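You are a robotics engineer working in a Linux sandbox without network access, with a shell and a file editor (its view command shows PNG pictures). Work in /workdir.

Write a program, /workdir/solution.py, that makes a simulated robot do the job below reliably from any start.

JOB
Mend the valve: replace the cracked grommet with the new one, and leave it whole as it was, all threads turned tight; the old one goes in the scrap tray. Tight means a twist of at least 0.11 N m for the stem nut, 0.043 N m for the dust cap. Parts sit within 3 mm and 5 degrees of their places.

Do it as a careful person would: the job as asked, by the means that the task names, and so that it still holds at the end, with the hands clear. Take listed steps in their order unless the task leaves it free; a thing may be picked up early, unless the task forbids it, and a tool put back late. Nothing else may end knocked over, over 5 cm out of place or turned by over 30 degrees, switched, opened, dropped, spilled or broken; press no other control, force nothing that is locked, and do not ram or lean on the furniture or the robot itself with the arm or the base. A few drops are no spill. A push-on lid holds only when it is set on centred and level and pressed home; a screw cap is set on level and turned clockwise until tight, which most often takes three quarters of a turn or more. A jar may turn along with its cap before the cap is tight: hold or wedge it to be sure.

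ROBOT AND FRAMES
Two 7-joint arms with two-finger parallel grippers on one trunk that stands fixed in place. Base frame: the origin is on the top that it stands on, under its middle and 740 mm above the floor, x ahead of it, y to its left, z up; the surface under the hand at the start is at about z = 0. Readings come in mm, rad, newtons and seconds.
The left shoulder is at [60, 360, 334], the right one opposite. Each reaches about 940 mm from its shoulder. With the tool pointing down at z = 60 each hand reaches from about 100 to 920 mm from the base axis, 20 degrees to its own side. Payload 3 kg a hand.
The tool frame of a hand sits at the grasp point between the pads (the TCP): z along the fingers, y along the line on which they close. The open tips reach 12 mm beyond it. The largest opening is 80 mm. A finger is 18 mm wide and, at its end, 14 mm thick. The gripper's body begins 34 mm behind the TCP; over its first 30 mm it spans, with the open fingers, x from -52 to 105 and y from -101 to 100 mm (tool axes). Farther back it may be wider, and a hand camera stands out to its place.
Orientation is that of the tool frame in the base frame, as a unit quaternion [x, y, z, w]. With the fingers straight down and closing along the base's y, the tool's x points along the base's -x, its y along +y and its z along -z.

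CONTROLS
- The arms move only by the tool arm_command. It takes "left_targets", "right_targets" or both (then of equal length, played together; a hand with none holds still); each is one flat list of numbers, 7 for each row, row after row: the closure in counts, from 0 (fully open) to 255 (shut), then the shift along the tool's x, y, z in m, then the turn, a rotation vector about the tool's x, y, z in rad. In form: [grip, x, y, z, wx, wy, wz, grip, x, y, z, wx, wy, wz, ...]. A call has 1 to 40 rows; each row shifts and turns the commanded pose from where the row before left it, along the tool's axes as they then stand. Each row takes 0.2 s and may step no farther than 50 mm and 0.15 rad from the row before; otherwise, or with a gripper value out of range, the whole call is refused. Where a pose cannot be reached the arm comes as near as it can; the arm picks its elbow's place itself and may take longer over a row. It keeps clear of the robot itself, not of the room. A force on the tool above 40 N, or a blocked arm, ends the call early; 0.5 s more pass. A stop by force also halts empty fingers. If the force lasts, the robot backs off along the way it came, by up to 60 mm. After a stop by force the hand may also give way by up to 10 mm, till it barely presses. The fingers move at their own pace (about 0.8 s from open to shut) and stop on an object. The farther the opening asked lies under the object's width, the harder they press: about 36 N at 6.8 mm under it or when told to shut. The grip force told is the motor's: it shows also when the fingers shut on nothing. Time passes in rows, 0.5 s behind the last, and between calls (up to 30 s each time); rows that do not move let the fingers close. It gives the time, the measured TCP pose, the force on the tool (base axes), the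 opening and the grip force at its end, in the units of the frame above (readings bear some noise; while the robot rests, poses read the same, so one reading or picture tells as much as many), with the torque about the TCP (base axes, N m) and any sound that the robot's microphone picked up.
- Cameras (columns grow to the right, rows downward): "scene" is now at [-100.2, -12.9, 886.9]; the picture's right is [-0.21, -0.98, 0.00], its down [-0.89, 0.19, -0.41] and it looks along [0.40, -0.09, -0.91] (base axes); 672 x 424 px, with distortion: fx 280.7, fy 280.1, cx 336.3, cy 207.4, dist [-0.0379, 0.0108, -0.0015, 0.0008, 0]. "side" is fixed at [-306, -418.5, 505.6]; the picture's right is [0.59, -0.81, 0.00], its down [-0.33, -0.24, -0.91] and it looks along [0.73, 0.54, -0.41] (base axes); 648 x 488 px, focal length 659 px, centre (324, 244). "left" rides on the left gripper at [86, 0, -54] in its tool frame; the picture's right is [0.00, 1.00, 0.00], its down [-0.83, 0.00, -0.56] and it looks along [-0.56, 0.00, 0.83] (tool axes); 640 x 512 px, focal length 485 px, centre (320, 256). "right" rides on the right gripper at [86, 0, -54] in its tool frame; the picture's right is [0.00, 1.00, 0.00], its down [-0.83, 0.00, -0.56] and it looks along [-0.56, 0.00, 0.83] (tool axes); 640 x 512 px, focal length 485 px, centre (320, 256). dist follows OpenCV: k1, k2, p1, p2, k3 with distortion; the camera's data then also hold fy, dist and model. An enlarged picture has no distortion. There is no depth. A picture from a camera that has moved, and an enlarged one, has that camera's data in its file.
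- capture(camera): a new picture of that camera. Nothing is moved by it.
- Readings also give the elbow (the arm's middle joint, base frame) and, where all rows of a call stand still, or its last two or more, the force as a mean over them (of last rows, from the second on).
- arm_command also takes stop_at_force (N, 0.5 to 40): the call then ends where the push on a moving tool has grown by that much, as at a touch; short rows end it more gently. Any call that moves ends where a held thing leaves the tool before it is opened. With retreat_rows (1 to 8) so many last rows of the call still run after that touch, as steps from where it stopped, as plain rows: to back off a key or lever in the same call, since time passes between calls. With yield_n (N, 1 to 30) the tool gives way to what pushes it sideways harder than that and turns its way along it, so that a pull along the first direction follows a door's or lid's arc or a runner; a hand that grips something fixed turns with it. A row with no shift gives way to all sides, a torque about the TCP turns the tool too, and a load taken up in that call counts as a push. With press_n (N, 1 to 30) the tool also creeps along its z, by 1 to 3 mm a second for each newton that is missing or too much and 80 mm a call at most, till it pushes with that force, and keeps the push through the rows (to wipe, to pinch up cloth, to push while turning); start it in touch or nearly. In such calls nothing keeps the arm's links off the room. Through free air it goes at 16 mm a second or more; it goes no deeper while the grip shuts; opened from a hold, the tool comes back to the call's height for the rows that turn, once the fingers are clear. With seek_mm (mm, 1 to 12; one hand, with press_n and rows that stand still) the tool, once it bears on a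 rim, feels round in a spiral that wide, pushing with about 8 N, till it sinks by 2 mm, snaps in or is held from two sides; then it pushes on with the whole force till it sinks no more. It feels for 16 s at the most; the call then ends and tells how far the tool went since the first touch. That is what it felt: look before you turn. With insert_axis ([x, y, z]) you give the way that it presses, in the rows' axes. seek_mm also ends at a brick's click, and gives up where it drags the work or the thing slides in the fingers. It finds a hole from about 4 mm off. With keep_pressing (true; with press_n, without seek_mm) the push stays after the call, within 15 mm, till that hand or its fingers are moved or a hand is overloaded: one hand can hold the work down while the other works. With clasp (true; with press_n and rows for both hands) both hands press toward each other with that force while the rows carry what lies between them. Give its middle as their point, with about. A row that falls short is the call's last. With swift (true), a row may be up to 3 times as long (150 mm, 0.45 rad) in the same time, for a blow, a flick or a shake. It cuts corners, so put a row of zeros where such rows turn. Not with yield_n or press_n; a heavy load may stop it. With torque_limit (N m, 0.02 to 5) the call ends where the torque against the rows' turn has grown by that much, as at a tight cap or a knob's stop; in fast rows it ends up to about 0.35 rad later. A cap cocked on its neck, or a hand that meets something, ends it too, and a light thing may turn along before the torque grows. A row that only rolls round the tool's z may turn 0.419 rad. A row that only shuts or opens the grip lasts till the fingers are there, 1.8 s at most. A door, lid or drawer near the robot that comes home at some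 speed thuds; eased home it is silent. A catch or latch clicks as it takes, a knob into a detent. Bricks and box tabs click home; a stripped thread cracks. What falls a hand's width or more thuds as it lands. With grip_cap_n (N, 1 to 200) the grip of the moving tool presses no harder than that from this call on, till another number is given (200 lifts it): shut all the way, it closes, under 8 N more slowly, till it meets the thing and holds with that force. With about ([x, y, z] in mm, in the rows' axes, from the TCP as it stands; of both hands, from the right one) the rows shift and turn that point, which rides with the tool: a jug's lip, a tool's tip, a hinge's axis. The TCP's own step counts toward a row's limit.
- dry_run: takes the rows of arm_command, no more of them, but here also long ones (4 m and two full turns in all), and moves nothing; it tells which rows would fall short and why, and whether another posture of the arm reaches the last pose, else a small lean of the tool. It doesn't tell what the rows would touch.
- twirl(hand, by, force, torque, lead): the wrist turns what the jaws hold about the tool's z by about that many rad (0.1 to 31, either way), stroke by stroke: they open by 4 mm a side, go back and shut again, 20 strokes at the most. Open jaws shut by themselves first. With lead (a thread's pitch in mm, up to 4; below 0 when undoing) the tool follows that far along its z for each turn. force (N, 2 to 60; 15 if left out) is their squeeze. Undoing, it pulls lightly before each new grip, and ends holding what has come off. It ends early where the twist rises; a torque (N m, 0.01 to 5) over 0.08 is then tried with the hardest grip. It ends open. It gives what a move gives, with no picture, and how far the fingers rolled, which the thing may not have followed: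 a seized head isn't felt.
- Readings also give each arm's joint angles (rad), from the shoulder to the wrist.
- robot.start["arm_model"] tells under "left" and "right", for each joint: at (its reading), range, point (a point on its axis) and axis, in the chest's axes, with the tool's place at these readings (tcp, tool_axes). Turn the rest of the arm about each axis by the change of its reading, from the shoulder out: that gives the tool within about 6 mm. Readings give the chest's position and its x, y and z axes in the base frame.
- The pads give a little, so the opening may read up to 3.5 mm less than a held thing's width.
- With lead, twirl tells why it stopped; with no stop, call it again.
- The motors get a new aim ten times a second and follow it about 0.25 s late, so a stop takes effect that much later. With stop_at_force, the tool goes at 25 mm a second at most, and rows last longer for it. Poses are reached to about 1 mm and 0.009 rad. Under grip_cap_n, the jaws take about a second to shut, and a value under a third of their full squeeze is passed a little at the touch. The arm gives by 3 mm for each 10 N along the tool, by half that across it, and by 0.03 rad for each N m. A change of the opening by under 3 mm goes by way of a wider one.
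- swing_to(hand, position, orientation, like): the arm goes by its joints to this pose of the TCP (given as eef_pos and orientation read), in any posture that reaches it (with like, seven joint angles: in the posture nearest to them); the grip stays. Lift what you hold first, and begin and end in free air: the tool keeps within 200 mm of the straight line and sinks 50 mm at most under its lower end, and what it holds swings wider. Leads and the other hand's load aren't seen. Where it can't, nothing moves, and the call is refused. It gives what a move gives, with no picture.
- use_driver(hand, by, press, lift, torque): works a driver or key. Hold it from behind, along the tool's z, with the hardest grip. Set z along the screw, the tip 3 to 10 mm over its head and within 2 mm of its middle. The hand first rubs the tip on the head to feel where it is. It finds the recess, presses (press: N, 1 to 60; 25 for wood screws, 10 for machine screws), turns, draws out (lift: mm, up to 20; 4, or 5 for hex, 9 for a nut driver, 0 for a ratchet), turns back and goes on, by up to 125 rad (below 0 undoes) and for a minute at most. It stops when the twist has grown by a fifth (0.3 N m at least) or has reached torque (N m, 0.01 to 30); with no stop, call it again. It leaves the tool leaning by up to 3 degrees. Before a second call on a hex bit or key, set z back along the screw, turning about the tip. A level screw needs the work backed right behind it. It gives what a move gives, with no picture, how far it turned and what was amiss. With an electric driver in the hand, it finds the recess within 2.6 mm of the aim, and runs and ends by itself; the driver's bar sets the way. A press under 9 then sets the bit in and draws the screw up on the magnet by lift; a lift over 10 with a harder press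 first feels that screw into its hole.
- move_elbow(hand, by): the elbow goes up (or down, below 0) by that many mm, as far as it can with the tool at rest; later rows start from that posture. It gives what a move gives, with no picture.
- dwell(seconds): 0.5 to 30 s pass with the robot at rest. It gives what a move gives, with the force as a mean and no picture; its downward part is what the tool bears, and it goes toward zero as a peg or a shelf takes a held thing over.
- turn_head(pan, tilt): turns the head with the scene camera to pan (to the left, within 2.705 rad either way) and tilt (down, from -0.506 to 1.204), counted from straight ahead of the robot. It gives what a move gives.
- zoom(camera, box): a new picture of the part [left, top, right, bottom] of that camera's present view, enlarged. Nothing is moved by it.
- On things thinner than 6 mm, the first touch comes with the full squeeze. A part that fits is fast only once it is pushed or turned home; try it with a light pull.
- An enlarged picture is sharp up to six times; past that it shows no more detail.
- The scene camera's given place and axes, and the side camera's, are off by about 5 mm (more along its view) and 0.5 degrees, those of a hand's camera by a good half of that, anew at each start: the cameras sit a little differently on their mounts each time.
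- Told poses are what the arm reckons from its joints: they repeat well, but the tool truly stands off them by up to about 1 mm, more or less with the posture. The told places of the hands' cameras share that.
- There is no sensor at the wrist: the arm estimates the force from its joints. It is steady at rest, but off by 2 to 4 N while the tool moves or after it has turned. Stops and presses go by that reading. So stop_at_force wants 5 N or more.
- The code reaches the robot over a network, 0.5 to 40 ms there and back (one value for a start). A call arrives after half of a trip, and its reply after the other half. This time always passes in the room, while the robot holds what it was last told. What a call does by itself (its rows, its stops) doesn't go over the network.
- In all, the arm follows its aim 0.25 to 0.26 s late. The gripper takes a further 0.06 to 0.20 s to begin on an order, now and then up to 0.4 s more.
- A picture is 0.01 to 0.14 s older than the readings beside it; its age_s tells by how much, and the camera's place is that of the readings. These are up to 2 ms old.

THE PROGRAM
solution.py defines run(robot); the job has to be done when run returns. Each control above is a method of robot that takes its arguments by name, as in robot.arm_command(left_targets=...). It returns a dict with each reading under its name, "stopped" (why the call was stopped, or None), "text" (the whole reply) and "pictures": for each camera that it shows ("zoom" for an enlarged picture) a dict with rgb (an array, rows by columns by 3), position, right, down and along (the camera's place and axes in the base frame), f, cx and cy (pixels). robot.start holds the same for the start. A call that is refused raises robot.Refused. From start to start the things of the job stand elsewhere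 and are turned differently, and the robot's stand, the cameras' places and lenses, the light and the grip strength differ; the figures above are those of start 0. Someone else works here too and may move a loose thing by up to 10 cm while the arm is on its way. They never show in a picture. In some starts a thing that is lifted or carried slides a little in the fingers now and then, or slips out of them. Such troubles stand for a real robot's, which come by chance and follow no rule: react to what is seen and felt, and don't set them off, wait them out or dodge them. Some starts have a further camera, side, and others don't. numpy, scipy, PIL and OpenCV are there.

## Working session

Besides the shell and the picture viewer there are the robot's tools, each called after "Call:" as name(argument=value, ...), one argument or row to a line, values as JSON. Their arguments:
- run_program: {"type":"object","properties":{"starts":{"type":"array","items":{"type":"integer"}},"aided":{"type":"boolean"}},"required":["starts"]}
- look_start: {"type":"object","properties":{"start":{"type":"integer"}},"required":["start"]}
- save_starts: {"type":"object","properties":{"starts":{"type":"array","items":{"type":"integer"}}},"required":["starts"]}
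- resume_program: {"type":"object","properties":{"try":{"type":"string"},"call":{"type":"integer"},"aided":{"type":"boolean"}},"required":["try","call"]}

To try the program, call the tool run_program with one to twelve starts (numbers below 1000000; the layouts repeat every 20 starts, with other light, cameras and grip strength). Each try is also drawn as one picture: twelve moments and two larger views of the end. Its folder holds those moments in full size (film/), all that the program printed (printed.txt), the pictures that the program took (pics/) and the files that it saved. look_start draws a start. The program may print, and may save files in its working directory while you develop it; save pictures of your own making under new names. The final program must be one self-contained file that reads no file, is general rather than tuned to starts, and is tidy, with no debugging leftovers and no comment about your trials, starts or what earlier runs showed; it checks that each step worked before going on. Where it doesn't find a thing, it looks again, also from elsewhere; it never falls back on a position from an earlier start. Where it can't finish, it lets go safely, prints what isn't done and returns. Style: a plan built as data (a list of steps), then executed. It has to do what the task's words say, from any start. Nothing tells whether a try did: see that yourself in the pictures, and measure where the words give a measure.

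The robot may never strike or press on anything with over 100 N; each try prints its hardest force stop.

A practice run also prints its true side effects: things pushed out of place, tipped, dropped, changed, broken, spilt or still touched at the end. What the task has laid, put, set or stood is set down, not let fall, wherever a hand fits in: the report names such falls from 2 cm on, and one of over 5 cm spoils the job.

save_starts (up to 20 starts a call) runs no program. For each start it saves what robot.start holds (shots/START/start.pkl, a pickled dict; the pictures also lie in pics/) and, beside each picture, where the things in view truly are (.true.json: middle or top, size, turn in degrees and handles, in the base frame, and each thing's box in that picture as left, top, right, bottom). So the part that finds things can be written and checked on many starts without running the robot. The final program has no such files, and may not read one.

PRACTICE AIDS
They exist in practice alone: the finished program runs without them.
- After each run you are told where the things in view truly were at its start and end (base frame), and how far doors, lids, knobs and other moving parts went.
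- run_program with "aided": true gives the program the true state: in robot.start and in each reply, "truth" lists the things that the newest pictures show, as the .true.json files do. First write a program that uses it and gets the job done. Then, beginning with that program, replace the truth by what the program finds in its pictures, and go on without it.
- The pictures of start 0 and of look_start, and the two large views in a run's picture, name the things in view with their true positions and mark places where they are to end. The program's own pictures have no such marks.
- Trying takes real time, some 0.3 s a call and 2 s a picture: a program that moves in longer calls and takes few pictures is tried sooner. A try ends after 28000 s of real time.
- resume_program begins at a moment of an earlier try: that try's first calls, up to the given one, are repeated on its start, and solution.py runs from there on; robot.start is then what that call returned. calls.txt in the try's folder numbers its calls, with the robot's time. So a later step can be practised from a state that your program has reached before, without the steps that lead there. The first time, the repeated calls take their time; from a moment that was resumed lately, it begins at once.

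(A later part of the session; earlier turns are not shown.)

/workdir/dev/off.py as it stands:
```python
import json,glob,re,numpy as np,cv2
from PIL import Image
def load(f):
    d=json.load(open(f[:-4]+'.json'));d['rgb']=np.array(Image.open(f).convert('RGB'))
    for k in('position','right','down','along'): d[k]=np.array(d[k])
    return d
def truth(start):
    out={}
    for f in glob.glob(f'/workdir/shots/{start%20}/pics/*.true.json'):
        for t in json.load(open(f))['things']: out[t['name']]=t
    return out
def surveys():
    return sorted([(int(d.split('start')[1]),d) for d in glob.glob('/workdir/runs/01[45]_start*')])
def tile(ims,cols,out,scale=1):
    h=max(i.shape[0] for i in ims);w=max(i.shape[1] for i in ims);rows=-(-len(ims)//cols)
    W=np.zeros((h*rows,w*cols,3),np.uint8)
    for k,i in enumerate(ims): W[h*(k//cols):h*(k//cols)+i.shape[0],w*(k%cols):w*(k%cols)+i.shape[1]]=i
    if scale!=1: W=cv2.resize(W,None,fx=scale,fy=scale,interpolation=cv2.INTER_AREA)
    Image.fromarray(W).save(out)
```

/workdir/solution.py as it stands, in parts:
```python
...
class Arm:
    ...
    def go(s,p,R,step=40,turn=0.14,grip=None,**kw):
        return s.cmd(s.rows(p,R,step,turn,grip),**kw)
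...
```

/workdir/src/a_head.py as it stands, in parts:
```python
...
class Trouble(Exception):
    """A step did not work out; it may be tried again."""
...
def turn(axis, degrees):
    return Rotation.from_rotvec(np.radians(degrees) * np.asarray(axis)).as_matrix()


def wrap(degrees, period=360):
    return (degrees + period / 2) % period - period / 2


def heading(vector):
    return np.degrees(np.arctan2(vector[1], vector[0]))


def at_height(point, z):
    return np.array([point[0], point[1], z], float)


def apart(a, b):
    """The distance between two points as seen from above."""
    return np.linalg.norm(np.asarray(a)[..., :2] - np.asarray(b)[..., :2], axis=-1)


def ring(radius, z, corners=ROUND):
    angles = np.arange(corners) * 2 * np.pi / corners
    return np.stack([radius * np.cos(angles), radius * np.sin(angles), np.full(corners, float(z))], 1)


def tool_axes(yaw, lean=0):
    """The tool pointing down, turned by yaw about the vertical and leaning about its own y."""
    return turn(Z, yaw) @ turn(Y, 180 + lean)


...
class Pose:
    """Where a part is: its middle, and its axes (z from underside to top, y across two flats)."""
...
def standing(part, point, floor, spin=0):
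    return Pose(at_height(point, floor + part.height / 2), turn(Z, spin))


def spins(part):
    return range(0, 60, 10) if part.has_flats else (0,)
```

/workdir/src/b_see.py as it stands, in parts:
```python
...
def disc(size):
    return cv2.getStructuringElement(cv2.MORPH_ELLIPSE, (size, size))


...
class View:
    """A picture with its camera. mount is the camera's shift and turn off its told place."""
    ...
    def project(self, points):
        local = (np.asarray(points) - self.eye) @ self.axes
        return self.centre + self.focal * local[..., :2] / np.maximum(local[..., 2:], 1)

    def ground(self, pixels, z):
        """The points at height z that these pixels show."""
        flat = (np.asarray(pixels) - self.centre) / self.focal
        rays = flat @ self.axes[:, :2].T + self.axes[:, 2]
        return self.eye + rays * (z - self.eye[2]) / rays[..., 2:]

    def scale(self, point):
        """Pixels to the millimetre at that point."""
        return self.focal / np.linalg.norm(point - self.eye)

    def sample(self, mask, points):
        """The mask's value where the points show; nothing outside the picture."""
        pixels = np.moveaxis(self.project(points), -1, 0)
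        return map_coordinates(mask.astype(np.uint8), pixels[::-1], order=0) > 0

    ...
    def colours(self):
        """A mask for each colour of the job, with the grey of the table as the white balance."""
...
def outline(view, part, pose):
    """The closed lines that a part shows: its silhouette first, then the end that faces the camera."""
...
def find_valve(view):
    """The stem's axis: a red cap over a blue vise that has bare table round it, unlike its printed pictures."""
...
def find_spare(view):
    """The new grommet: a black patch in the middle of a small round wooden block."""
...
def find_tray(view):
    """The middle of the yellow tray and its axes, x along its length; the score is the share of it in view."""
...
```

View /workdir/pics/a.png

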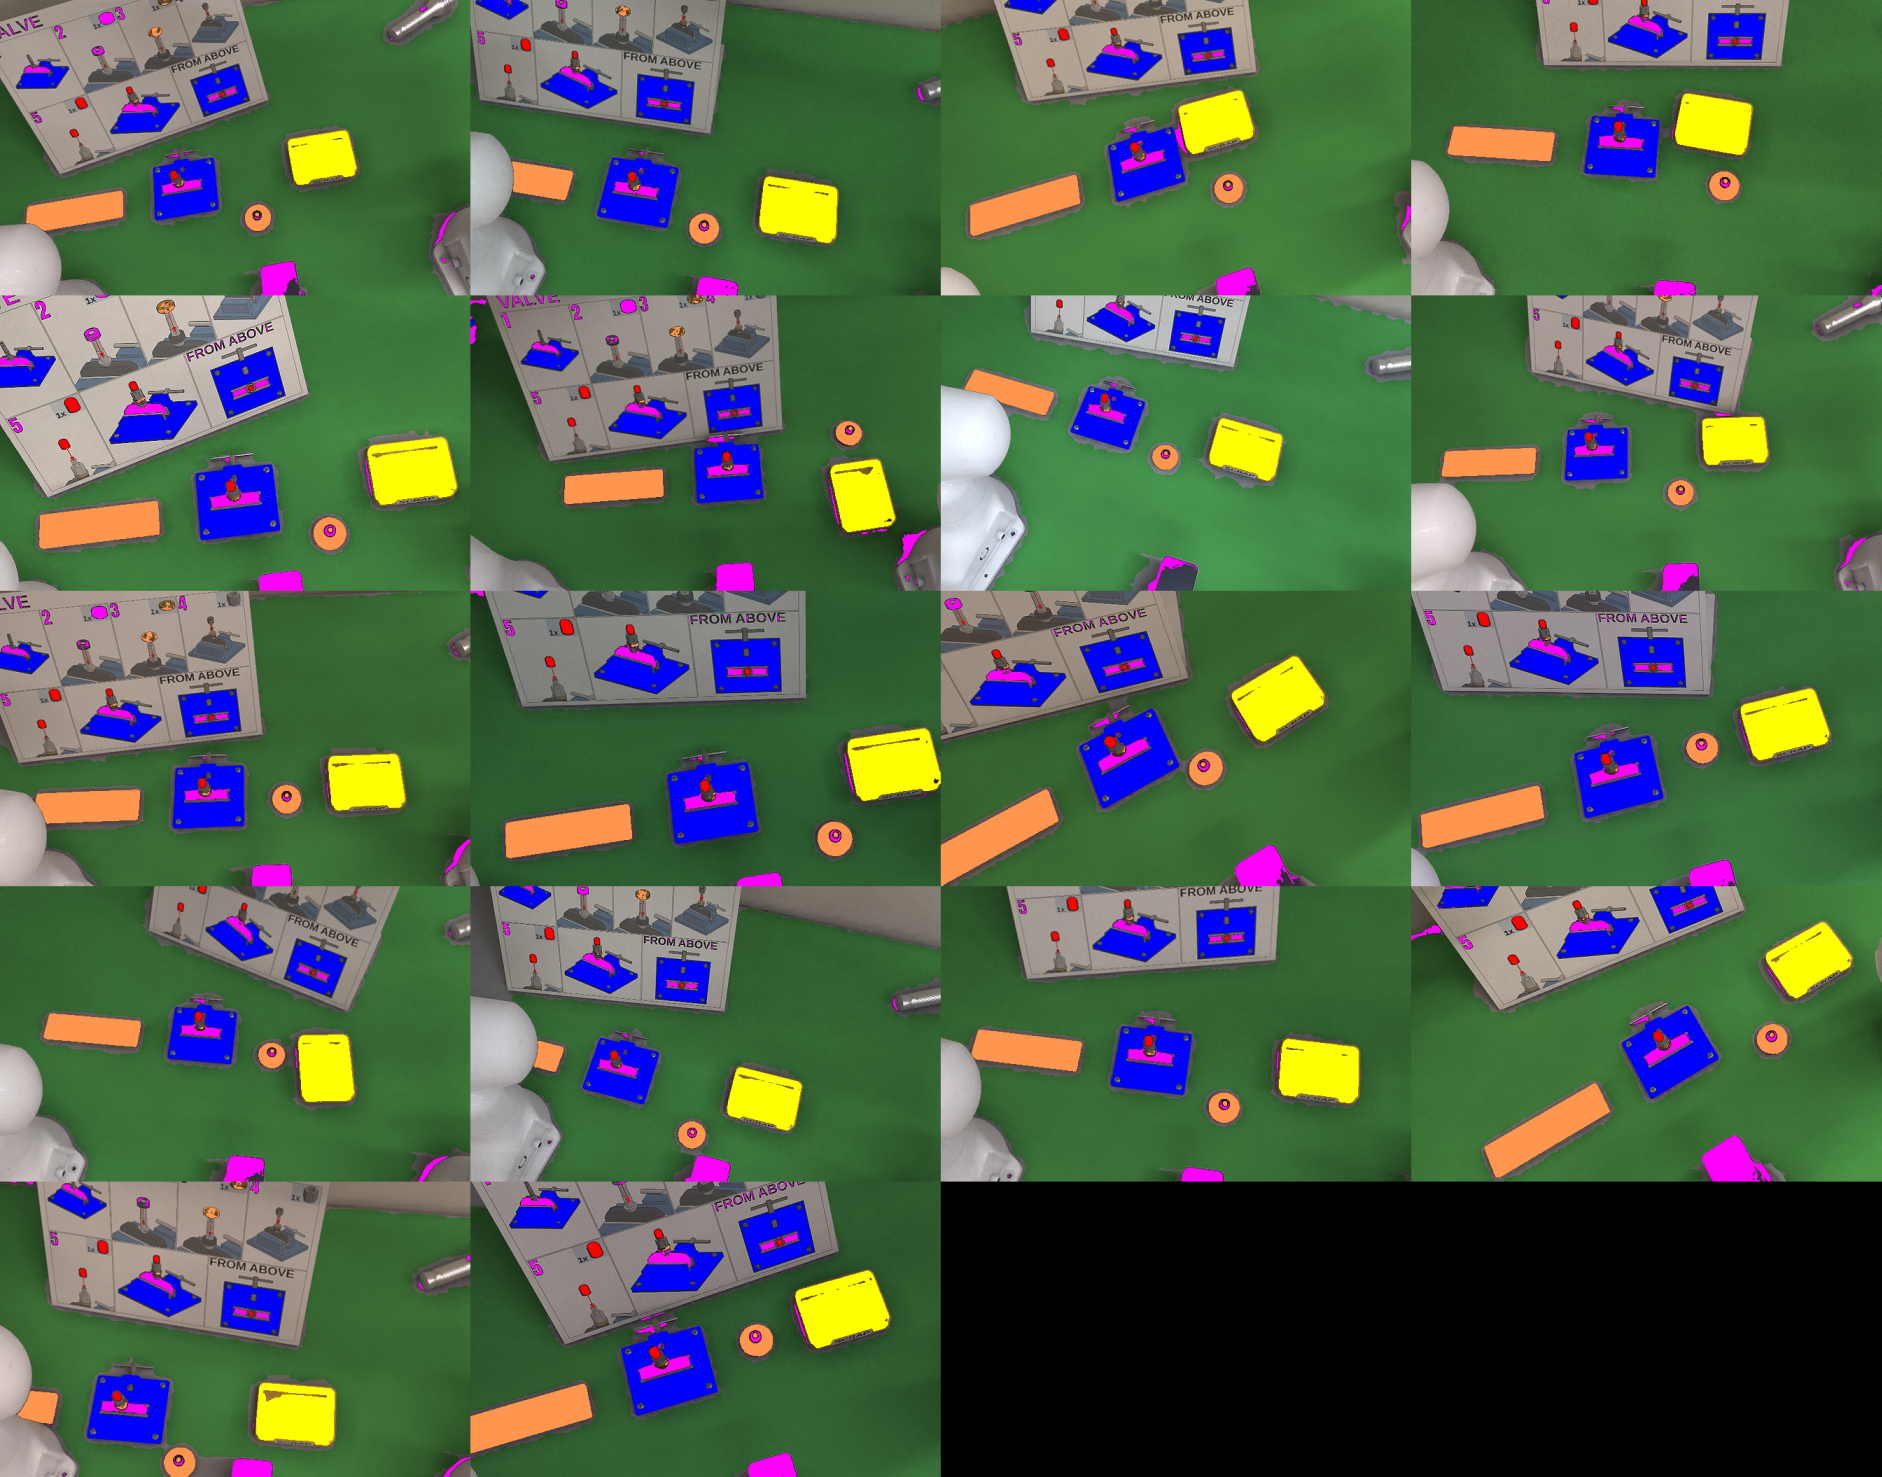

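```bash
cd /workdir && cat > src/c_arm.py <<'E'
# ---------------------------------------------------------------- the robot

class Camera:
    def __init__(self, robot, name):
        self.robot, self.name = robot, name
        self.first = robot.start["pictures"][name]
        self.mount = np.zeros(6)

    def capture(self):
        return View(self.robot.capture(camera=self.name)["pictures"][self.name], self.mount)

    def zoom(self, local, half):
        """An enlarged picture, half wide to each side of a point that is given in the camera's axes."""
        whole = View(self.first)
        size = whole.size * np.clip(2 * half * whole.focal / local[2] / whole.size[0], 1 / 6, 1)
        corner = np.clip(whole.centre + whole.focal * local[:2] / local[2] - size / 2, 0, whole.size - size)
        box = [int(round(edge)) for edge in (*corner, *(corner + size))]
        return View(self.robot.zoom(camera=self.name, box=box)["pictures"]["zoom"], self.mount)


class Arm:
    WRIST = 135             # how far the wrist is used to either side of its middle
    NEAREST, FARTHEST = 275, 780

    def __init__(self, robot, side):
        self.robot, self.side = robot, side
        self.sense = 1 if side == "right" else -1
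        self.shoulder = np.add(robot.start["arm_model"][side]["point"][0], robot.start["chest position"])
        self.read(robot.start)
        self.opening = self.width
        self.camera = Camera(robot, side)
        first = View(self.camera.first)
        self.lens, self.lens_axes = (first.eye - self.point) @ self.axes, self.axes.T @ first.axes

    def read(self, reply):
        self.point = np.array(reply[f"{self.side}_eef_pos"], float)
        self.axes = Rotation.from_quat(reply[f"{self.side}_orientation"]).as_matrix()
        self.width = reply[f"{self.side}_width"]
        self.stopped = reply["stopped"]

    def look(self, point, half=40):
        return self.camera.zoom(((point - self.point) @ self.axes - self.lens) @ self.lens_axes, half)

    def ease(self, point):
        """How far a point lies within the ring that this arm works in."""
        distance = apart(point, self.shoulder)
        return np.minimum(distance - self.NEAREST, self.FARTHEST - distance)

    def mid_yaw(self, point):
        """The tool's yaw over this point when the wrist is in the middle of its range."""
        return heading(point - self.shoulder) + 45 * self.sense

    @property
    def yaw(self):
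        middle = self.mid_yaw(self.point)
        return middle + wrap(heading(self.axes[:, 1]) - 90 - middle)

    def yaws(self, point, base=0, period=15):
        """The yaws base + n * period that the wrist can take over this point, the nearest first."""
        middle = self.mid_yaw(point)
        every = middle + wrap(base - middle, period) + period * np.arange(-24, 25)
        return sorted(every[np.abs(every - middle) <= self.WRIST], key=lambda yaw: abs(yaw - self.yaw))

    def row(self, shift=(0, 0, 0), swing=(0, 0, 0)):
        return [[int(round(255 * max(0, 1 - self.opening / 80))), *(np.asarray(shift) / 1000), *swing]]

    def jaws(self, opening):
        self.opening = opening
        return self.row()

    def rise(self, distance):
        return self.row((0, 0, -round(distance, 1)))

    def roll(self, degrees):
        """Rows that turn the tool on the spot, anticlockwise as seen from above."""
        count = int(np.ceil(abs(degrees) / 23))
        return self.row(swing=(0, 0, -np.radians(degrees) / max(count, 1))) * count

    def line(self, point, yaw=None, lean=0, step=40):
        """Rows that take the tool straight to a pose; shifts count in tenths of a millimetre."""
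        yaw = self.yaw if yaw is None else yaw
        way, swing = point - self.point, yaw - self.yaw
        tip = Rotation.from_matrix(self.axes.T @ tool_axes(self.yaw, lean)).as_rotvec(degrees=True)
        count = int(max(np.linalg.norm(way) / step, (abs(swing) + np.linalg.norm(tip)) / 8)) + 1
        rows, gone, axes = [], np.zeros(3), self.axes
        for share in np.arange(1, count + 1) / count:
            following = turn(Z, share * swing) @ self.axes @ turn(tip, share)
            shift = np.round((share * way - gone) @ axes, 1)
            rows += self.row(shift, Rotation.from_matrix(axes.T @ following).as_rotvec())
            gone, axes = gone + axes @ shift, following
        return rows

    def send(self, rows, **options):
        """Play rows; tells whether all were played. A stop that was not asked for is trouble."""
        for first in range(0, len(rows), 40):
            targets = [float(number) for row in rows[first:first + 40] for number in row]
            self.read(self.robot.arm_command(**{f"{self.side}_targets": targets}, **options))
            if self.stopped and "stop_at_force" not in options:
                raise Trouble(f"the arm stopped: {self.stopped}")
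            if self.stopped:
                return False
        return True

    def move(self, point, yaw=None, lean=0, step=40):
        self.send(self.line(point, yaw, lean, step))

    def settle(self, point, yaw=None, lean=0, step=40, within=0.4):
        """Move, and take up what the arm fell short by."""
        yaw = self.yaw if yaw is None else yaw
        for _ in range(3):
            self.move(point, yaw, lean, step)
            if np.linalg.norm(point - self.point) < within:
                return
        if np.linalg.norm(point - self.point) > max(within, 2.5):
            raise Trouble(f"the {self.side} arm does not reach {np.round(point)}")

    def feel(self, point, yaw=None, lean=0, step=0.5, force=6):
        """Creep toward a point; tells whether something was touched on the way."""
        return not self.send(self.line(point, yaw, lean, step), stop_at_force=force)

    def grip(self, squeeze):
        self.send(self.jaws(0), grip_cap_n=squeeze)

    def lift(self, z=TRAVEL):
        if self.point[2] < z - 5:
            self.move(at_height(self.point, z), step=25)

    def travel(self, point, yaw, z=TRAVEL):
        """Go over a point: up first, down last."""
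        self.lift(z)
        if self.point[2] > z + 60:
            self.move(at_height(point, self.point[2]), yaw)
        self.settle(at_height(point, z), yaw, within=2)

    def rest(self):
        """Stand aside, high up and out of the head camera's view."""
        place = at_height(self.shoulder + [420, -120 * self.sense, 0], 380)
        if np.linalg.norm(place - self.point) > 20:
            self.lift(place[2])
            self.move(place, self.mid_yaw(place))


class Bench:
    """How high things stand on the table, as far as the head camera shows it."""
    STEP = 5

    def __init__(self, view, valve, spare):
        xs, ys = np.arange(-40, 620, self.STEP), np.arange(-480, 540, self.STEP)
        grid = np.stack([*np.meshgrid(xs, ys, indexing="ij"), np.zeros((len(xs), len(ys)))], -1)

        def near(mask, distance):
            return cv2.dilate(mask.astype(np.uint8), disc(2 * distance // self.STEP + 1)) > 0

        bare = view.sample(view.bare, grid)
        wood, tray, blue = (near(view.sample(view.colours[colour], grid), 15) for colour in ("wood", "yellow", "blue"))
        vise = near(blue, 20) & (apart(grid, valve) < 90)
        large = near(~near(bare, 15), 15)
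        other = large & ~(wood | tray | vise)
        # What is neither vise, tray nor wood is taken to rise like the leaflet, steeply from its near foot.
        ramp = np.zeros(bare.shape)
        for k in range(len(xs)):
            ramp[k] = ~bare[k] * (ramp[k - 1] + 1.8 * self.STEP * other[k])
        block = np.zeros_like(bare) if spare is None else apart(grid, spare) < 40
        grid[..., 2] = np.select([other, block, vise, wood], [ramp + 25, 10, 52, 26], 0) * (large | vise & ~bare)
        self.tops = np.concatenate([grid[grid[..., 2] > 0], at_height(valve, 0) + ring(10, STEM_TOP + 4, 12)])
        self.free = grid[~near(~bare, 35)] * [1, 1, 0]


def clearance(tops, point, axes, opening):
    """The least distance between the gripper at a pose and the tops of the things round it."""
    half = opening / 2
    boxes = [((-9, half), (9, half + 14), TIP), ((-11, half), (11, half + 20), 2),
             ((-12, half), (12, half + 30), -10), ((-52, 0), (45, 101), -34), ((0, 0), (105, 40), -34)]
    local = (tops[apart(tops, point) < 180] - point) @ axes
    flat = np.stack([local[:, 0], np.abs(local[:, 1])], 1)
    return min(np.hypot(apart(flat, np.clip(flat, low, high)), np.maximum(local[:, 2] - end, 0)).min(initial=99)
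               for low, high, end in boxes)


E
cat > src/d_job.py <<'E'
# ---------------------------------------------------------------- the job

class Job:
    CARRY = 15              # the squeeze for carrying a part

    def __init__(self, robot):
        self.robot = robot
        self.head = Camera(robot, "scene")
        self.arms = [Arm(robot, side) for side in ("right", "left")]
        self.arm = self.arms[0]
        self.valve = self.tray = self.bench = self.overview = None
        self.on_stem = {OLD, WASHER, NUT, CAP}
        self.loose = {}     # where each part that lies about was last seen
        self.held = None

    # ---- looking

    def survey(self):
        """Find the valve, the new grommet and the tray, and choose the arm that reaches them best."""
        for arm in self.arms:
            arm.rest()
        for pan, tilt in ((0.1, 1.2), (-0.4, 1.15), (0.6, 1.15), (0.1, 1.0)):
            self.robot.turn_head(pan=pan, tilt=tilt)
            self.overview = view = self.head.zoom(Z, 0.48)
            self.valve, spare, self.tray = find_valve(view), find_spare(view), find_tray(view)
            if not any(thing is None for thing in (self.valve, spare, self.tray)):
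                self.loose[NEW] = standing(NEW, spare, PEG_SHOULDER)
                self.arm = max(self.arms, key=lambda arm: min(
                    arm.ease(self.valve) - 15, arm.ease(spare), arm.ease(self.tray.middle) + 50))
                return
        raise Trouble("the valve, the new grommet or the scrap tray is not to be seen")

    def sight_valve(self):
        """Look at the cap from several sides: that gives the stem's axis and how the hand's camera sits."""
        arm, sightings = self.arm, []
        middle = arm.mid_yaw(self.valve)
        cap = standing(CAP, self.valve, CAP.seat)
        arm.camera.mount = np.zeros(6)
        for z, swing, aside in ((200, 0, 0), (135, -90, 0), (135, 0, 35), (135, 0, -35), (135, 90, 0)):
            arm.travel(cap.middle + aside * tool_axes(middle)[:, 1], middle + swing, z)
            view = arm.look(cap.middle, 40 if sightings else 70)
            seen = recognise(view, CAP, [cap], 10 if sightings else 50, shifts=(X, Y, Z))
            if seen is None:
                raise Trouble("the hand's camera does not show the dust cap")
            sightings.append((view.picture, (seen.middle - view.eye) @ view.axes))
            cap.middle = view.ground(view.project(seen.middle), cap.middle[2])

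        def misfit(unknown):
            errors = [unknown[2:5] / 3, unknown[5:] / 0.3]
            for picture, seen in sightings:
                view = View(picture, unknown[2:])
                local = (at_height(unknown, cap.middle[2]) - view.eye) @ view.axes
                errors += [(local[:2] * seen[2] / local[2] - seen[:2]) / 0.1, (local[2:] - seen[2:]) / 2]
            return np.concatenate(errors)

        fit = least_squares(misfit, np.append(cap.middle[:2], np.zeros(6)))
        if np.abs(fit.fun).max() > 6:
            raise Trouble("the views of the dust cap do not agree")
        arm.camera.mount = fit.x[2:]
        shift = at_height(fit.x[:2] - self.valve[:2], 0)
        self.head.mount[:3] += shift @ self.overview.axes
        self.overview = View(self.overview.picture, self.head.mount)
        self.valve = self.valve + shift
        self.tray.middle += shift
        self.loose[NEW].middle += shift
        self.bench = Bench(self.overview, self.valve, self.loose[NEW].middle)

    def see_on_stem(self, part):
        """The part's pose on the stem, or None."""
        self.arm.travel(self.valve, self.arm.yaws(self.valve, self.arm.yaw)[0])
        view = self.arm.look(at_height(self.valve, part.seat + 10))
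        floors = np.arange(part.seat - 1, part.seat + part.thread + 5)
        guesses = [standing(part, self.valve, floor, spin) for floor in floors for spin in spins(part)]
        pose = recognise(view, part, guesses, 0.8, shifts=(Z, self.arm.axes[:, 1]), least=0.15)
        if pose:
            ray = pose.middle - view.eye
            pose.middle = view.eye + ray * apart(self.valve, view.eye) / apart(pose.middle, view.eye)
        return pose

    def see_in_hand(self, part):
        """The pose of the held part."""
        arm = self.arm
        across = arm.axes[:, 1]
        middle = arm.point + arm.axes[:, 2] * (part.hold - part.height / 2)
        guesses = [Pose(middle, arm.axes @ turn(Y, 180 + tip) @ turn(Z, spin))
                   for tip in (-24, -12, 0, 12, 24) for spin in spins(part)[::3]]
        pose = recognise(arm.look(middle, 30), part, guesses, 6, turns=(across,)) if self.holds(part) else None
        if pose is None:
            raise Trouble(f"the {part.name} does not sit between the fingers")
        return pose

    def see_loose(self, part, reach):
        """Look for the part within reach of where it was last seen, and note its pose."""
        last = self.loose[part]
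        guesses = [Pose(last.middle, last.axes @ turn(Z, spin)) for spin in spins(part)]
        pose = recognise(self.arm.look(last.middle, reach + 32), part, guesses, reach)
        if pose is None:
            raise Trouble(f"the {part.name} is not where it was")
        self.loose[part] = pose
        return pose

    def see_tray(self):
        """Go over the tray until all of it is in view."""
        arm = self.arm
        for _ in range(4):
            outward = self.tray.middle - arm.shoulder
            place = self.tray.middle + at_height(outward, 0) / apart(outward, 0 * X) * max(0, -arm.ease(self.tray.middle))
            arm.travel(place, arm.yaws(place, heading(self.tray.axes[:, 0]), 90)[0])
            tray = find_tray(arm.camera.capture())
            if tray is None:
                break
            self.tray = tray
            if tray.score > 0.9:
                return
        raise Trouble("the scrap tray is not where it was")

    # ---- room for the hand

    def tops(self, but=None):
        length, width = np.array(TRAY_SIZE) / 2 - 2
        edge = np.linspace(-1, 1, 25)
        rim = [(length * u, width * v, TRAY_RIM - TRAY_FLOOR) for a in edge for b in (-1, 1) for u, v in ((a, b), (b, a))]
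        parts = [pose.middle + ring(9, 9, 8) for part, pose in self.loose.items() if part != but]
        return np.concatenate([self.bench.tops, self.tray.middle + np.array(rim) @ self.tray.axes.T, *parts])

    def roomiest(self, part, choices, enough=20):
        """Of (point, yaw) choices the first that leaves the hand enough room, or else the best."""
        tops, best, most = self.tops(but=part), None, 3
        for point, yaw in choices:
            room = clearance(tops, point, tool_axes(yaw), part.width + 12)
            if room > most + 0.5:
                best, most = (point, yaw), room
            if most >= enough:
                break
        if best is None:
            raise Trouble(f"there is no room for the hand with the {part.name}")
        return best

    # ---- handling

    def holds(self, part):
        return self.arm.opening == 0 and part.width - 3.5 < self.arm.width < part.width + 3

    def close_on(self, part, point, yaw, squeeze):
        """Come down round the part and grip it."""
        arm = self.arm
        arm.opening = part.width + 12
        arm.move(point + 15 * Z, yaw, step=20)
        arm.move(point + 3 * Z, yaw, step=6)
        arm.settle(point, yaw, step=1, within=0.6)
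        arm.grip(squeeze)
        if not self.holds(part):
            raise Trouble(f"the fingers missed the {part.name}")

    def let_go(self, part):
        self.arm.send(self.arm.jaws(part.width + 12))
        self.held = None
        self.arm.move(self.arm.point + 25 * Z, step=12)

    def take_loose(self, part):
        arm = self.arm
        grasp = (part.hold - part.height / 2) * Z
        pose = self.loose[part]
        arm.opening = part.width + 12
        for z, reach in ((TRAVEL, 30), (pose.middle[2] + 35, 6)):
            yaws = arm.yaws(pose.middle, *((pose.spin, 60) if part.has_flats else (arm.yaw, 15)))
            point, yaw = self.roomiest(part, [(pose.middle + grasp, yaw) for yaw in yaws])
            arm.travel(point, yaw, z)
            pose = self.see_loose(part, reach)
        self.close_on(part, pose.middle + grasp, yaw + wrap(pose.spin - yaw, 60) * part.has_flats, self.CARRY)
        self.held = part
        del self.loose[part]
        arm.move(arm.point + 15 * Z, step=5)

    def grip_on_stem(self, part, swing, squeeze):
        """Grip a part on the stem, the wrist about swing from its middle."""
        pose = self.see_on_stem(part)
        if pose is None:
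            raise Trouble(f"the {part.name} is not on the stem")
        point = at_height(self.valve, pose.middle[2] - part.height / 2 + part.hold)
        yaw = self.arm.mid_yaw(point) + swing
        yaw += wrap(pose.spin - yaw, 60) * part.has_flats
        self.arm.opening = part.width + 12
        self.arm.send(self.arm.roll(yaw - self.arm.yaw))
        self.close_on(part, point, yaw, squeeze)

    def regrip(self, part, rise, swing):
        arm = self.arm
        arm.send(arm.rise(rise) + arm.jaws(part.width + 10) + arm.roll(swing) + arm.jaws(0))
        if not self.holds(part):
            raise Trouble(f"the fingers missed the {part.name}")

    def comes_loose(self, swing):
        """Turn the gripped part, pull lightly, and tell whether it follows."""
        level = self.arm.point[2]
        self.arm.send(self.arm.roll(swing) + self.arm.rise(3))
        return self.arm.point[2] - level > 1.7

    def set_down(self, part, point, yaw):
        """Lower the held part till it rests, and let go."""
        arm = self.arm
        arm.travel(point, yaw)
        arm.move(point + 20 * Z, yaw, step=25)
        arm.move(point + 4 * Z, yaw, step=5)
        arm.feel(point - 4 * Z, yaw, force=5)
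        if not self.holds(part):
            raise Trouble(f"the {part.name} slipped out")
        self.loose[part] = standing(part, arm.point, point[2] - part.hold)
        arm.send(arm.rise(1))
        self.let_go(part)

    # ---- the steps of the plan

    def take_off(self, part):
        """Undo the part if it has a thread, and draw it off the stem."""
        arm = self.arm
        self.grip_on_stem(part, -90 if part.pitch else 0, part.wrench or self.CARRY)
        if part.pitch:
            for _ in range(int(2 * part.thread / part.pitch) + 6):
                if self.comes_loose(180):
                    break
                self.regrip(part, part.pitch / 2 - 3, -180)
            else:
                raise Trouble(f"the {part.name} does not come undone")
        self.held = part
        arm.move(at_height(self.valve, STEM_TOP + part.hold + 4), step=5)
        if not self.holds(part):
            raise Trouble(f"the {part.name} slipped out")
        self.on_stem.remove(part)

    def park(self, part):
        """Stand the held part on a bare spot of the table near the valve."""
        arm, spots = self.arm, self.bench.free
        for pose in self.loose.values():
            spots = spots[apart(spots, pose.middle) > 55]
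        spots = spots[arm.ease(spots) > 50]
        spots = spots[np.argsort(apart(spots, self.valve))][:3000:10] + part.hold * Z
        point, yaw = self.roomiest(part, ((spot, yaw) for spot in spots for yaw in arm.yaws(spot, period=30)), 25)
        self.set_down(part, point, yaw)
        self.see_loose(part, 6)

    def scrap(self, part):
        """Lay the held part in the scrap tray."""
        arm = self.arm
        self.see_tray()
        spots = [self.tray.middle + self.tray.axes @ [u, v, part.hold] for u in (0, -25, 25) for v in (0, -15, 15)]
        spots.sort(key=lambda spot: -min(arm.ease(spot), 20))
        along = heading(self.tray.axes[:, 0])
        self.set_down(part, *self.roomiest(part, ((spot, yaw) for spot in spots for yaw in arm.yaws(spot, along, 30)), 10))
        self.see_loose(part, 6)

    def put_on(self, part):
        """Fetch the part and slide it down the stem, till it sits or its thread has taken."""
        arm = self.arm
        self.take_loose(part)
        yaw = arm.mid_yaw(self.valve) + 90 if part.pitch else arm.yaws(self.valve, arm.yaw)[0]
        arm.travel(self.valve, yaw)
        pose = self.see_in_hand(part)
        aim = self.valve - (pose.middle - arm.point)
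        rests = part.seat + part.thread + part.hold
        arm.settle(at_height(aim, STEM_TOP + part.hold + 4), yaw, step=6)
        for z, step in ((max(STEM_TOP + part.hold - 3, rests + 1.5), 1), (rests + 1.5, 2)):
            if arm.point[2] > z + 1 and all(arm.feel(at_height(aim, z), yaw, step=step) for _ in range(2)):
                raise Trouble(f"the {part.name} does not slide down the stem")
        arm.feel(at_height(aim, rests - 3), yaw, force=5)
        self.on_stem.add(part)
        self.held = None
        if part.pitch:
            arm.send(arm.roll(-180))
            self.regrip(part, 0, 180)
            arm.send(arm.roll(-180))
        self.let_go(part)
        if self.gap(part) > part.thread + 1.5:
            raise Trouble(f"the {part.name} sits too high")

    def gap(self, part):
        """How far the part stands over its seat."""
        pose = self.see_on_stem(part)
        if pose is None:
            raise Trouble(f"the {part.name} is not on the stem")
        return pose.middle[2] - part.height / 2 - part.seat

    def run_down(self, part):
        """Spin the part down its thread, to just short of its seat."""
        for _ in range(3):
            strokes = int((self.gap(part) - 0.3) / (part.pitch / 2))
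            if strokes < 1:
                return
            self.grip_on_stem(part, 90, 12)
            for stroke in range(strokes):
                if stroke:
                    self.regrip(part, -part.pitch / 2, 180)
                self.arm.send(self.arm.roll(-180))
            self.let_go(part)
        raise Trouble(f"the {part.name} does not run down its thread")

    def tighten(self, part):
        """Turn on till the part stands and its faces force the jaws apart; the squeeze sets the twist."""
        arm = self.arm
        self.grip_on_stem(part, 90, part.wrench)
        for _ in range(6):
            closest, turned = arm.width, 0
            while turned < 180:
                swing = min(10 if arm.width < closest + 0.15 else 4, 180 - turned)
                arm.send(arm.roll(-swing))
                closest, turned = min(closest, arm.width), turned + swing
                if arm.width > closest + part.spread:
                    self.let_go(part)
                    if self.gap(part) > 1:
                        raise Trouble(f"the {part.name} jams over its seat")
                    return
            self.regrip(part, -part.pitch / 2, 180)
        raise Trouble(f"the {part.name} does not get tight")

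    def withdraw(self):
        self.arm.rest()


PLAN = [
    (Job.survey,), (Job.sight_valve,),
    (Job.take_off, CAP), (Job.park, CAP),
    (Job.take_off, NUT), (Job.park, NUT),
    (Job.take_off, WASHER), (Job.park, WASHER),
    (Job.take_off, OLD), (Job.scrap, OLD),
    (Job.put_on, NEW),
    (Job.put_on, WASHER),
    (Job.put_on, NUT), (Job.run_down, NUT), (Job.tighten, NUT),
    (Job.put_on, CAP), (Job.run_down, CAP), (Job.tighten, CAP),
    (Job.withdraw,),
]


def run(robot):
    job = Job(robot)
    for step, *parts in PLAN:
        try:
            step(job, *parts)
        except Trouble as trouble:
            print("not done:", step.__name__, trouble)
            return
E
cat > dev/hooks.py <<'E'


# ======================= development hooks (not part of the final program)
import builtins as _b, functools as _ft, json as _json, traceback as _tb
np.set_printoptions(precision=2, suppress=True, linewidth=250)
_log = open('log.txt', 'w'); _S = {'truth': {}, 'n': 0, 'depth': 0, 'call': 0}
def _L(*a): _b.print('  ' * _S['depth'] + ' '.join(str(x) for x in a), file=_log, flush=True)
def print(*a): _L('PRINT', *a); _b.print(*[str(x)[:150] for x in a])
def _fmt(x):
    if isinstance(x, Part): return x.name
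    if isinstance(x, Pose): return f'<{x.middle} tilt {x.tilt:.1f} spin {x.spin:.0f} s {x.score:.2f}>'
    if isinstance(x, float): return f'{x:.2f}'
    if isinstance(x, tuple): return '(' + ' '.join(_fmt(y) for y in x) + ')'
    if isinstance(x, (np.ndarray, int, str, bool, np.bool_)) or x is None: return str(x)[:80]
    return type(x).__name__
class _Spy:
    def __init__(s, r): s.r = r; s.start = r.start; s.Refused = r.Refused
    def __getattr__(s, name):
        def call(**kw):
            rep = getattr(s.r, name)(**kw); _S['call'] += 1
            for t in rep.get('truth', []) or []:
                key = (*[int(x) for x in t.get('centre', t.get('top'))], int(t.get('yaw', 0)), t.get('tilt'))
                if _S['truth'].get(t['name']) != key: _S.setdefault('new', {})[t['name']] = key
                _S['truth'][t['name']] = key
            if name == 'arm_command':
                side = 'left' if 'left_targets' in kw else 'right'
                R = Rotation.from_quat(rep[side + '_orientation']).as_matrix()
                e = Rotation.from_matrix(R @ np.diag([-1., 1, -1])).as_euler('ZYX', degrees=True)
                extra = [l for l in rep['text'].split('\n') if not l.startswith(('left', 'right', 'chest', 'head', 'time', 'stops so far', 'stopped in'))]
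                _L(f"#{_S['call']} {side[0]} t{rep['time']:.0f} n{len(kw[side + '_targets']) // 7}", np.array(rep[side + '_eef_pos']), np.round(e, 1), 'w', rep[side + '_width'], 'ff', rep[side + '_finger_force'],
                   'F', np.round(rep[side + '_wrist_force']).astype(int), 'T', rep[side + '_torque'][2], 'STOP ' + rep['stopped'][:110] if rep['stopped'] else '', extra or '', _S.pop('new', ''))
                _S['q'] = rep[side + '_joint angles']
            return rep
        return call
def _wrap(fn):
    @_ft.wraps(fn)
    def w(self, *a, **k):
        _L('>', fn.__name__, *[_fmt(x) for x in a]); _S['depth'] += 1
        try: r = fn(self, *a, **k)
        except Trouble as t: _L('!!', t); raise
        finally: _S['depth'] -= 1
        if r is not None: _L('<', fn.__name__, _fmt(r))
        if fn.__name__ == 'see_in_hand' and isinstance(r, Pose): _L('INHAND', a[0].name, (r.middle - self.arm.point) @ self.arm.axes - [0, 0, a[0].hold - a[0].height / 2], f'tilt {r.tilt:.1f} s {r.score:.2f}')
        if fn.__name__ == 'sight_valve': _L('CAL', self.arm.side, self.valve, self.arm.camera.mount)
        return r
    return w
_map = {}
for _n, _f in list(vars(Job).items()):
    if callable(_f) and _n not in ('__init__', 'holds', 'tops', 'regrip', 'comes_loose', 'floor', 'in_tray'): _map[_f] = _wrap(_f); setattr(Job, _n, _map[_f])
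PLAN = [(_map[s[0]], *s[1:]) for s in PLAN]
_rec = recognise
def recognise(view, part, guesses, *a, **k):
    r = _rec(view, part, guesses, *a, **k)
    im = (255 * (view.rgb / 255.) ** .7).astype('u1')
    p = r or guesses[0]
    for q in outline(view, part, p): cv2.polylines(im, [np.int32(q * 16)], True, (0, 255, 0) if r else (255, 0, 255), 1, cv2.LINE_AA, 4)
    h = int(max(40, min(200, (18 if r else 30) * view.scale(p.middle))))
    im = cv2.resize(cv2.getRectSubPix(im, (2 * h, 2 * h), tuple(float(x) for x in view.project(p.middle))), (240, 240), interpolation=cv2.INTER_AREA)
    cv2.putText(im, f"{_S['call']} {part.name[-6:]} {p.score:.2f}", (3, 14), 0, 0.5, (255, 255, 0), 1)
    _S['n'] += 1; cv2.imwrite(f"fit_{_S['n']:03d}.jpg", im[..., ::-1])
    _L('REC', _S['call'], part.name, _fmt(r), 'true', _S['truth'].get(part.name))
    return r
_run = run
def run(robot):
    try: _run(_Spy(robot))
    except Exception: _L(_tb.format_exc()); _b.print(_tb.format_exc()[-400:])
E
cat > build.sh <<'E'
#!/bin/bash
cd /workdir; cat src/[a-z]_*.py > final.py; if [ "$1" = final ]; then cp final.py solution.py; else cat final.py dev/hooks.py $@ > solution.py; fi; python3 -c "import ast;ast.parse(open('solution.py').read())"; wc -l final.py
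E
chmod +x build.sh; ./build.sh
```

```text
851 final.py
```

Call:
run_program(
  starts=[1,5],
  aided=true,
)

```text
start 1: the program ran to its end; ended at 327 s after 206 calls; force stops 0; side effects: vr nut is still touched; picture: runs/016_start1/film.png
truly, at the start (base frame, mm): new grommet middle [180.0, 25.0, 20.0], turned -107.0 degrees; seat washer middle [250.0, 150.0, 68.0], turned -90.0 degrees; stem nut middle [250.0, 150.0, 78.0], turned -90.0 degrees; dust cap middle [250.0, 150.0, 97.0], turned -90.0 degrees; cracked grommet middle [250.0, 150.0, 62.0], turned -90.0 degrees; scrap top [270.0, -110.0, 4.0], turned -90.0 degrees; leaflet middle [469.0, 197.0, 133.0], turned -78.0 degrees; peg stand middle [250.0, 350.0, 13.0], turned -90.0 degrees
truly, at the end (base frame, mm): new grommet middle [250.0, 150.0, 62.0], turned -107.0 degrees; seat washer middle [249.0, 150.0, 68.0], turned -83.0 degrees; stem nut middle [249.0, 149.0, 90.0], turned 114.0 degrees; dust cap middle [480.0, -120.0, 7.0], turned 157.0 degrees; cracked grommet middle [270.0, -112.0, 8.0], turned -174.0 degrees; scrap top [270.0, -110.0, 4.0], turned -90.0 degrees; round peg block middle [180.0, 24.0, 13.0], turned -107.0 degrees; leaflet middle [470.0, 197.0, 133.0], turned -77.0 degrees; peg stand middle [250.0, 350.0, 13.0], turned -90.0 degrees; scrap tray middle [270.0, -110.0, 14.0], turned -90.0 degrees; oil can middle [580.0, 701.0, 93.0], turned -70.0 degrees
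not done: put_on the stem nut does not slide down the stem

start 5: the program ran to its end; ended at 437 s after 276 calls; force stops 0; side effects: none; picture: runs/016_start5/film.png
truly, at the start (base frame, mm): new grommet middle [144.0, -78.0, 20.0], turned -74.0 degrees; seat washer middle [200.0, 50.0, 68.0], turned -90.0 degrees; stem nut middle [200.0, 50.0, 78.0], turned -90.0 degrees; dust cap middle [200.0, 50.0, 97.0], turned -90.0 degrees; cracked grommet middle [200.0, 50.0, 62.0], turned -90.0 degrees; scrap top [220.0, -210.0, 4.0], turned -90.0 degrees; leaflet middle [406.0, 152.0, 133.0], turned -73.0 degrees; peg stand middle [200.0, 250.0, 13.0], turned -90.0 degrees; oil can middle [530.0, 600.0, 93.0], turned -70.0 degrees; torch middle [510.0, -490.0, 22.0], turned -65.0 degrees
truly, at the end (base frame, mm): new grommet middle [200.0, 50.0, 62.0], turned -79.0 degrees; seat washer middle [201.0, 50.0, 68.0], turned 170.0 degrees; stem nut middle [200.0, 50.0, 78.0], turned -139.0 degrees; dust cap middle [335.0, -210.0, 7.0], turned 112.0 degrees; cracked grommet middle [220.0, -207.0, 8.0], turned -129.0 degrees; scrap top [220.0, -210.0, 4.0], turned -90.0 degrees; round peg block middle [144.0, -77.0, 13.0], turned -74.0 degrees; leaflet middle [406.0, 152.0, 133.0], turned -73.0 degrees; peg stand middle [200.0, 250.0, 13.0], turned -90.0 degrees; scrap tray middle [220.0, -210.0, 14.0], turned -90.0 degrees; torch middle [510.0, -490.0, 22.0], turned -65.0 degrees
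not done: tighten the stem nut jams over its seat
```

```bash
cd /workdir; cat > fits.sh <<'E'
#!/bin/bash
cd /workdir; python3 - "$@" <<'P'
import sys;sys.path.insert(0,'dev')
from off import *
fs=[f for d in sys.argv[1:] for f in (sorted(glob.glob(d+'/fit_*.jpg')) if not d.endswith('jpg') else [d])]
tile([np.array(Image.open(f)) for f in fs],9,'pics/a.png',0.8)
P
E
chmod +x fits.sh; ./fits.sh runs/016_start5; grep -v '#' runs/016_start5/log.txt | grep -E 'REC|CAL|INHAND|^>|!!|gap' | cut -c1-170; ls runs/016_start5 | head -5; wc -l runs/016_start5/log.txt
```

```text
> survey
> sight_valve
  REC 9 dust cap <[202.65  49.47  95.89] tilt 0.0 spin 0 s 0.62> true (200, 50, 97, -90, 0)
  REC 12 dust cap <[198.59  48.56  95.98] tilt 0.0 spin 0 s 0.57> true (200, 50, 97, -90, 0)
  REC 14 dust cap <[202.81  50.07  95.94] tilt 0.0 spin 0 s 0.60> true (200, 50, 97, -90, 0)
  REC 16 dust cap <[202.73  50.09  95.97] tilt 0.0 spin 0 s 0.61> true (200, 50, 97, -90, 0)
  REC 18 dust cap <[201.39  53.61  95.85] tilt 0.0 spin 0 s 0.52> true (200, 50, 97, -90, 0)
CAL left [200.04  51.16  96.5 ] [-2.51  0.74 -0.83  0.31 -0.16  0.02]
> take_off dust cap
      REC 20 dust cap <[200.2   51.06  96.56] tilt 0.0 spin 0 s 0.53> true (200, 50, 97, -90, 0)
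> park dust cap
    REC 46 dust cap <[ 335.91 -208.53    6.5 ] tilt 0.0 spin 0 s 0.60> true (335, -210, 7, 112, 0)
> take_off stem nut
      REC 49 stem nut <[200.36  50.8   78.41] tilt 0.0 spin 0 s 0.46> true (200, 50, 78, -90, 0)
> park stem nut
    REC 89 stem nut <[ 404.6 -209.1    7.5] tilt 0.0 spin 1 s 0.60> true (405, -210, 8, 91, 0)
> take_off seat washer
      REC 92 seat washer <[199.22  50.96  69.  ] tilt 0.0 spin 0 s 0.36> true (200, 50, 68, -90, 0)
> park seat washer
    REC 108 seat washer <[ 343.13 -278.78    2.  ] tilt 0.0 spin 0 s 0.63> true (343, -280, 2, 171, 0)
> take_off cracked grommet
      REC 111 cracked grommet <[200.63  50.63  62.99] tilt 0.0 spin 0 s 0.29> true (200, 50, 62, -90, 0)
> scrap cracked grommet
    REC 129 cracked grommet <[ 220.58 -205.27    8.  ] tilt 0.0 spin 0 s 0.53> true (220, -207, 8, -129, 0)
> put_on new grommet
      REC 132 new grommet <[143.33 -76.97  20.  ] tilt 0.0 spin 0 s 0.62> true (144, -78, 20, -74, 0)
      REC 135 new grommet <[143.67 -76.81  20.  ] tilt 0.0 spin 0 s 0.54> true (144, -78, 20, -74, 0)
    REC 144 new grommet <[198.58  51.01 121.1 ] tilt 0.2 spin -195 s 0.39> true (200, 50, 122, -74, 2)
  INHAND new grommet [-1.08 -0.69 -0.01] tilt 0.2 s 0.39
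  > gap new grommet
      REC 156 new grommet <[200.67  50.49  63.01] tilt 0.0 spin 0 s 0.26> true (201, 50, 62, -78, 0)
  < gap -0.07
> put_on seat washer
      REC 158 seat washer <[ 342.63 -279.09    2.  ] tilt 0.0 spin 0 s 0.74> true (343, -280, 2, 171, 0)
      REC 161 seat washer <[ 343.03 -279.      2.  ] tilt 0.0 spin 0 s 0.63> true (343, -280, 2, 171, 0)
    REC 169 seat washer <[199.32  51.11 118.9 ] tilt 1.2 spin -210 s 0.46> true (200, 50, 119, 173, 1)
  INHAND seat washer [-0.66 -0.58  0.01] tilt 1.2 s 0.46
  > gap seat washer
      REC 180 seat washer <[200.37  50.46  68.99] tilt 0.0 spin 0 s 0.41> true (201, 50, 68, 172, 0)
  < gap 0.17
> put_on stem nut
      REC 182 stem nut <[ 405.47 -209.46    7.5 ] tilt 0.0 spin 1 s 0.65> true (405, -210, 8, 91, 0)
      REC 185 stem nut <[ 405.93 -209.12    7.5 ] tilt 0.0 spin 1 s 0.57> true (405, -210, 8, 91, 0)
    REC 193 stem nut <[200.26  51.66 120.  ] tilt 0.3 spin -20 s 0.45> true (201, 50, 119, -111, 0)
  INHAND stem nut [0.19 0.92 0.  ] tilt 0.3 s 0.45
  > gap stem nut
      REC 207 stem nut <[200.56  50.74  83.61] tilt 0.0 spin 39 s 0.37> true (200, 50, 83, -111, 0)
  < gap 5.38
> run_down stem nut
  > gap stem nut
      REC 209 stem nut <[200.59  50.75  83.55] tilt 0.0 spin 39 s 0.36> true (200, 50, 83, -111, 0)
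  < gap 5.29
      REC 211 stem nut <[200.66  50.51  83.53] tilt 0.0 spin 39 s 0.37> true (200, 50, 83, -111, 0)
  > gap stem nut
      REC 240 stem nut <[200.99  50.47  79.42] tilt 0.0 spin 39 s 0.39> true (200, 50, 78, 69, 0)
  < gap 0.58
> tighten stem nut
      REC 242 stem nut <[200.82  50.49  79.51] tilt 0.0 spin 39 s 0.41> true (200, 50, 78, 69, 0)
  > gap stem nut
      REC 276 stem nut <[199.63  50.75  78.48] tilt 0.0 spin 11 s 0.33> true (200, 50, 78, -139, 0)
  < gap 1.17
  !! the stem nut jams over its seat
calls.txt
film
film.png
fit_001.jpg
fit_002.jpg
408 runs/016_start5/log.txt
```

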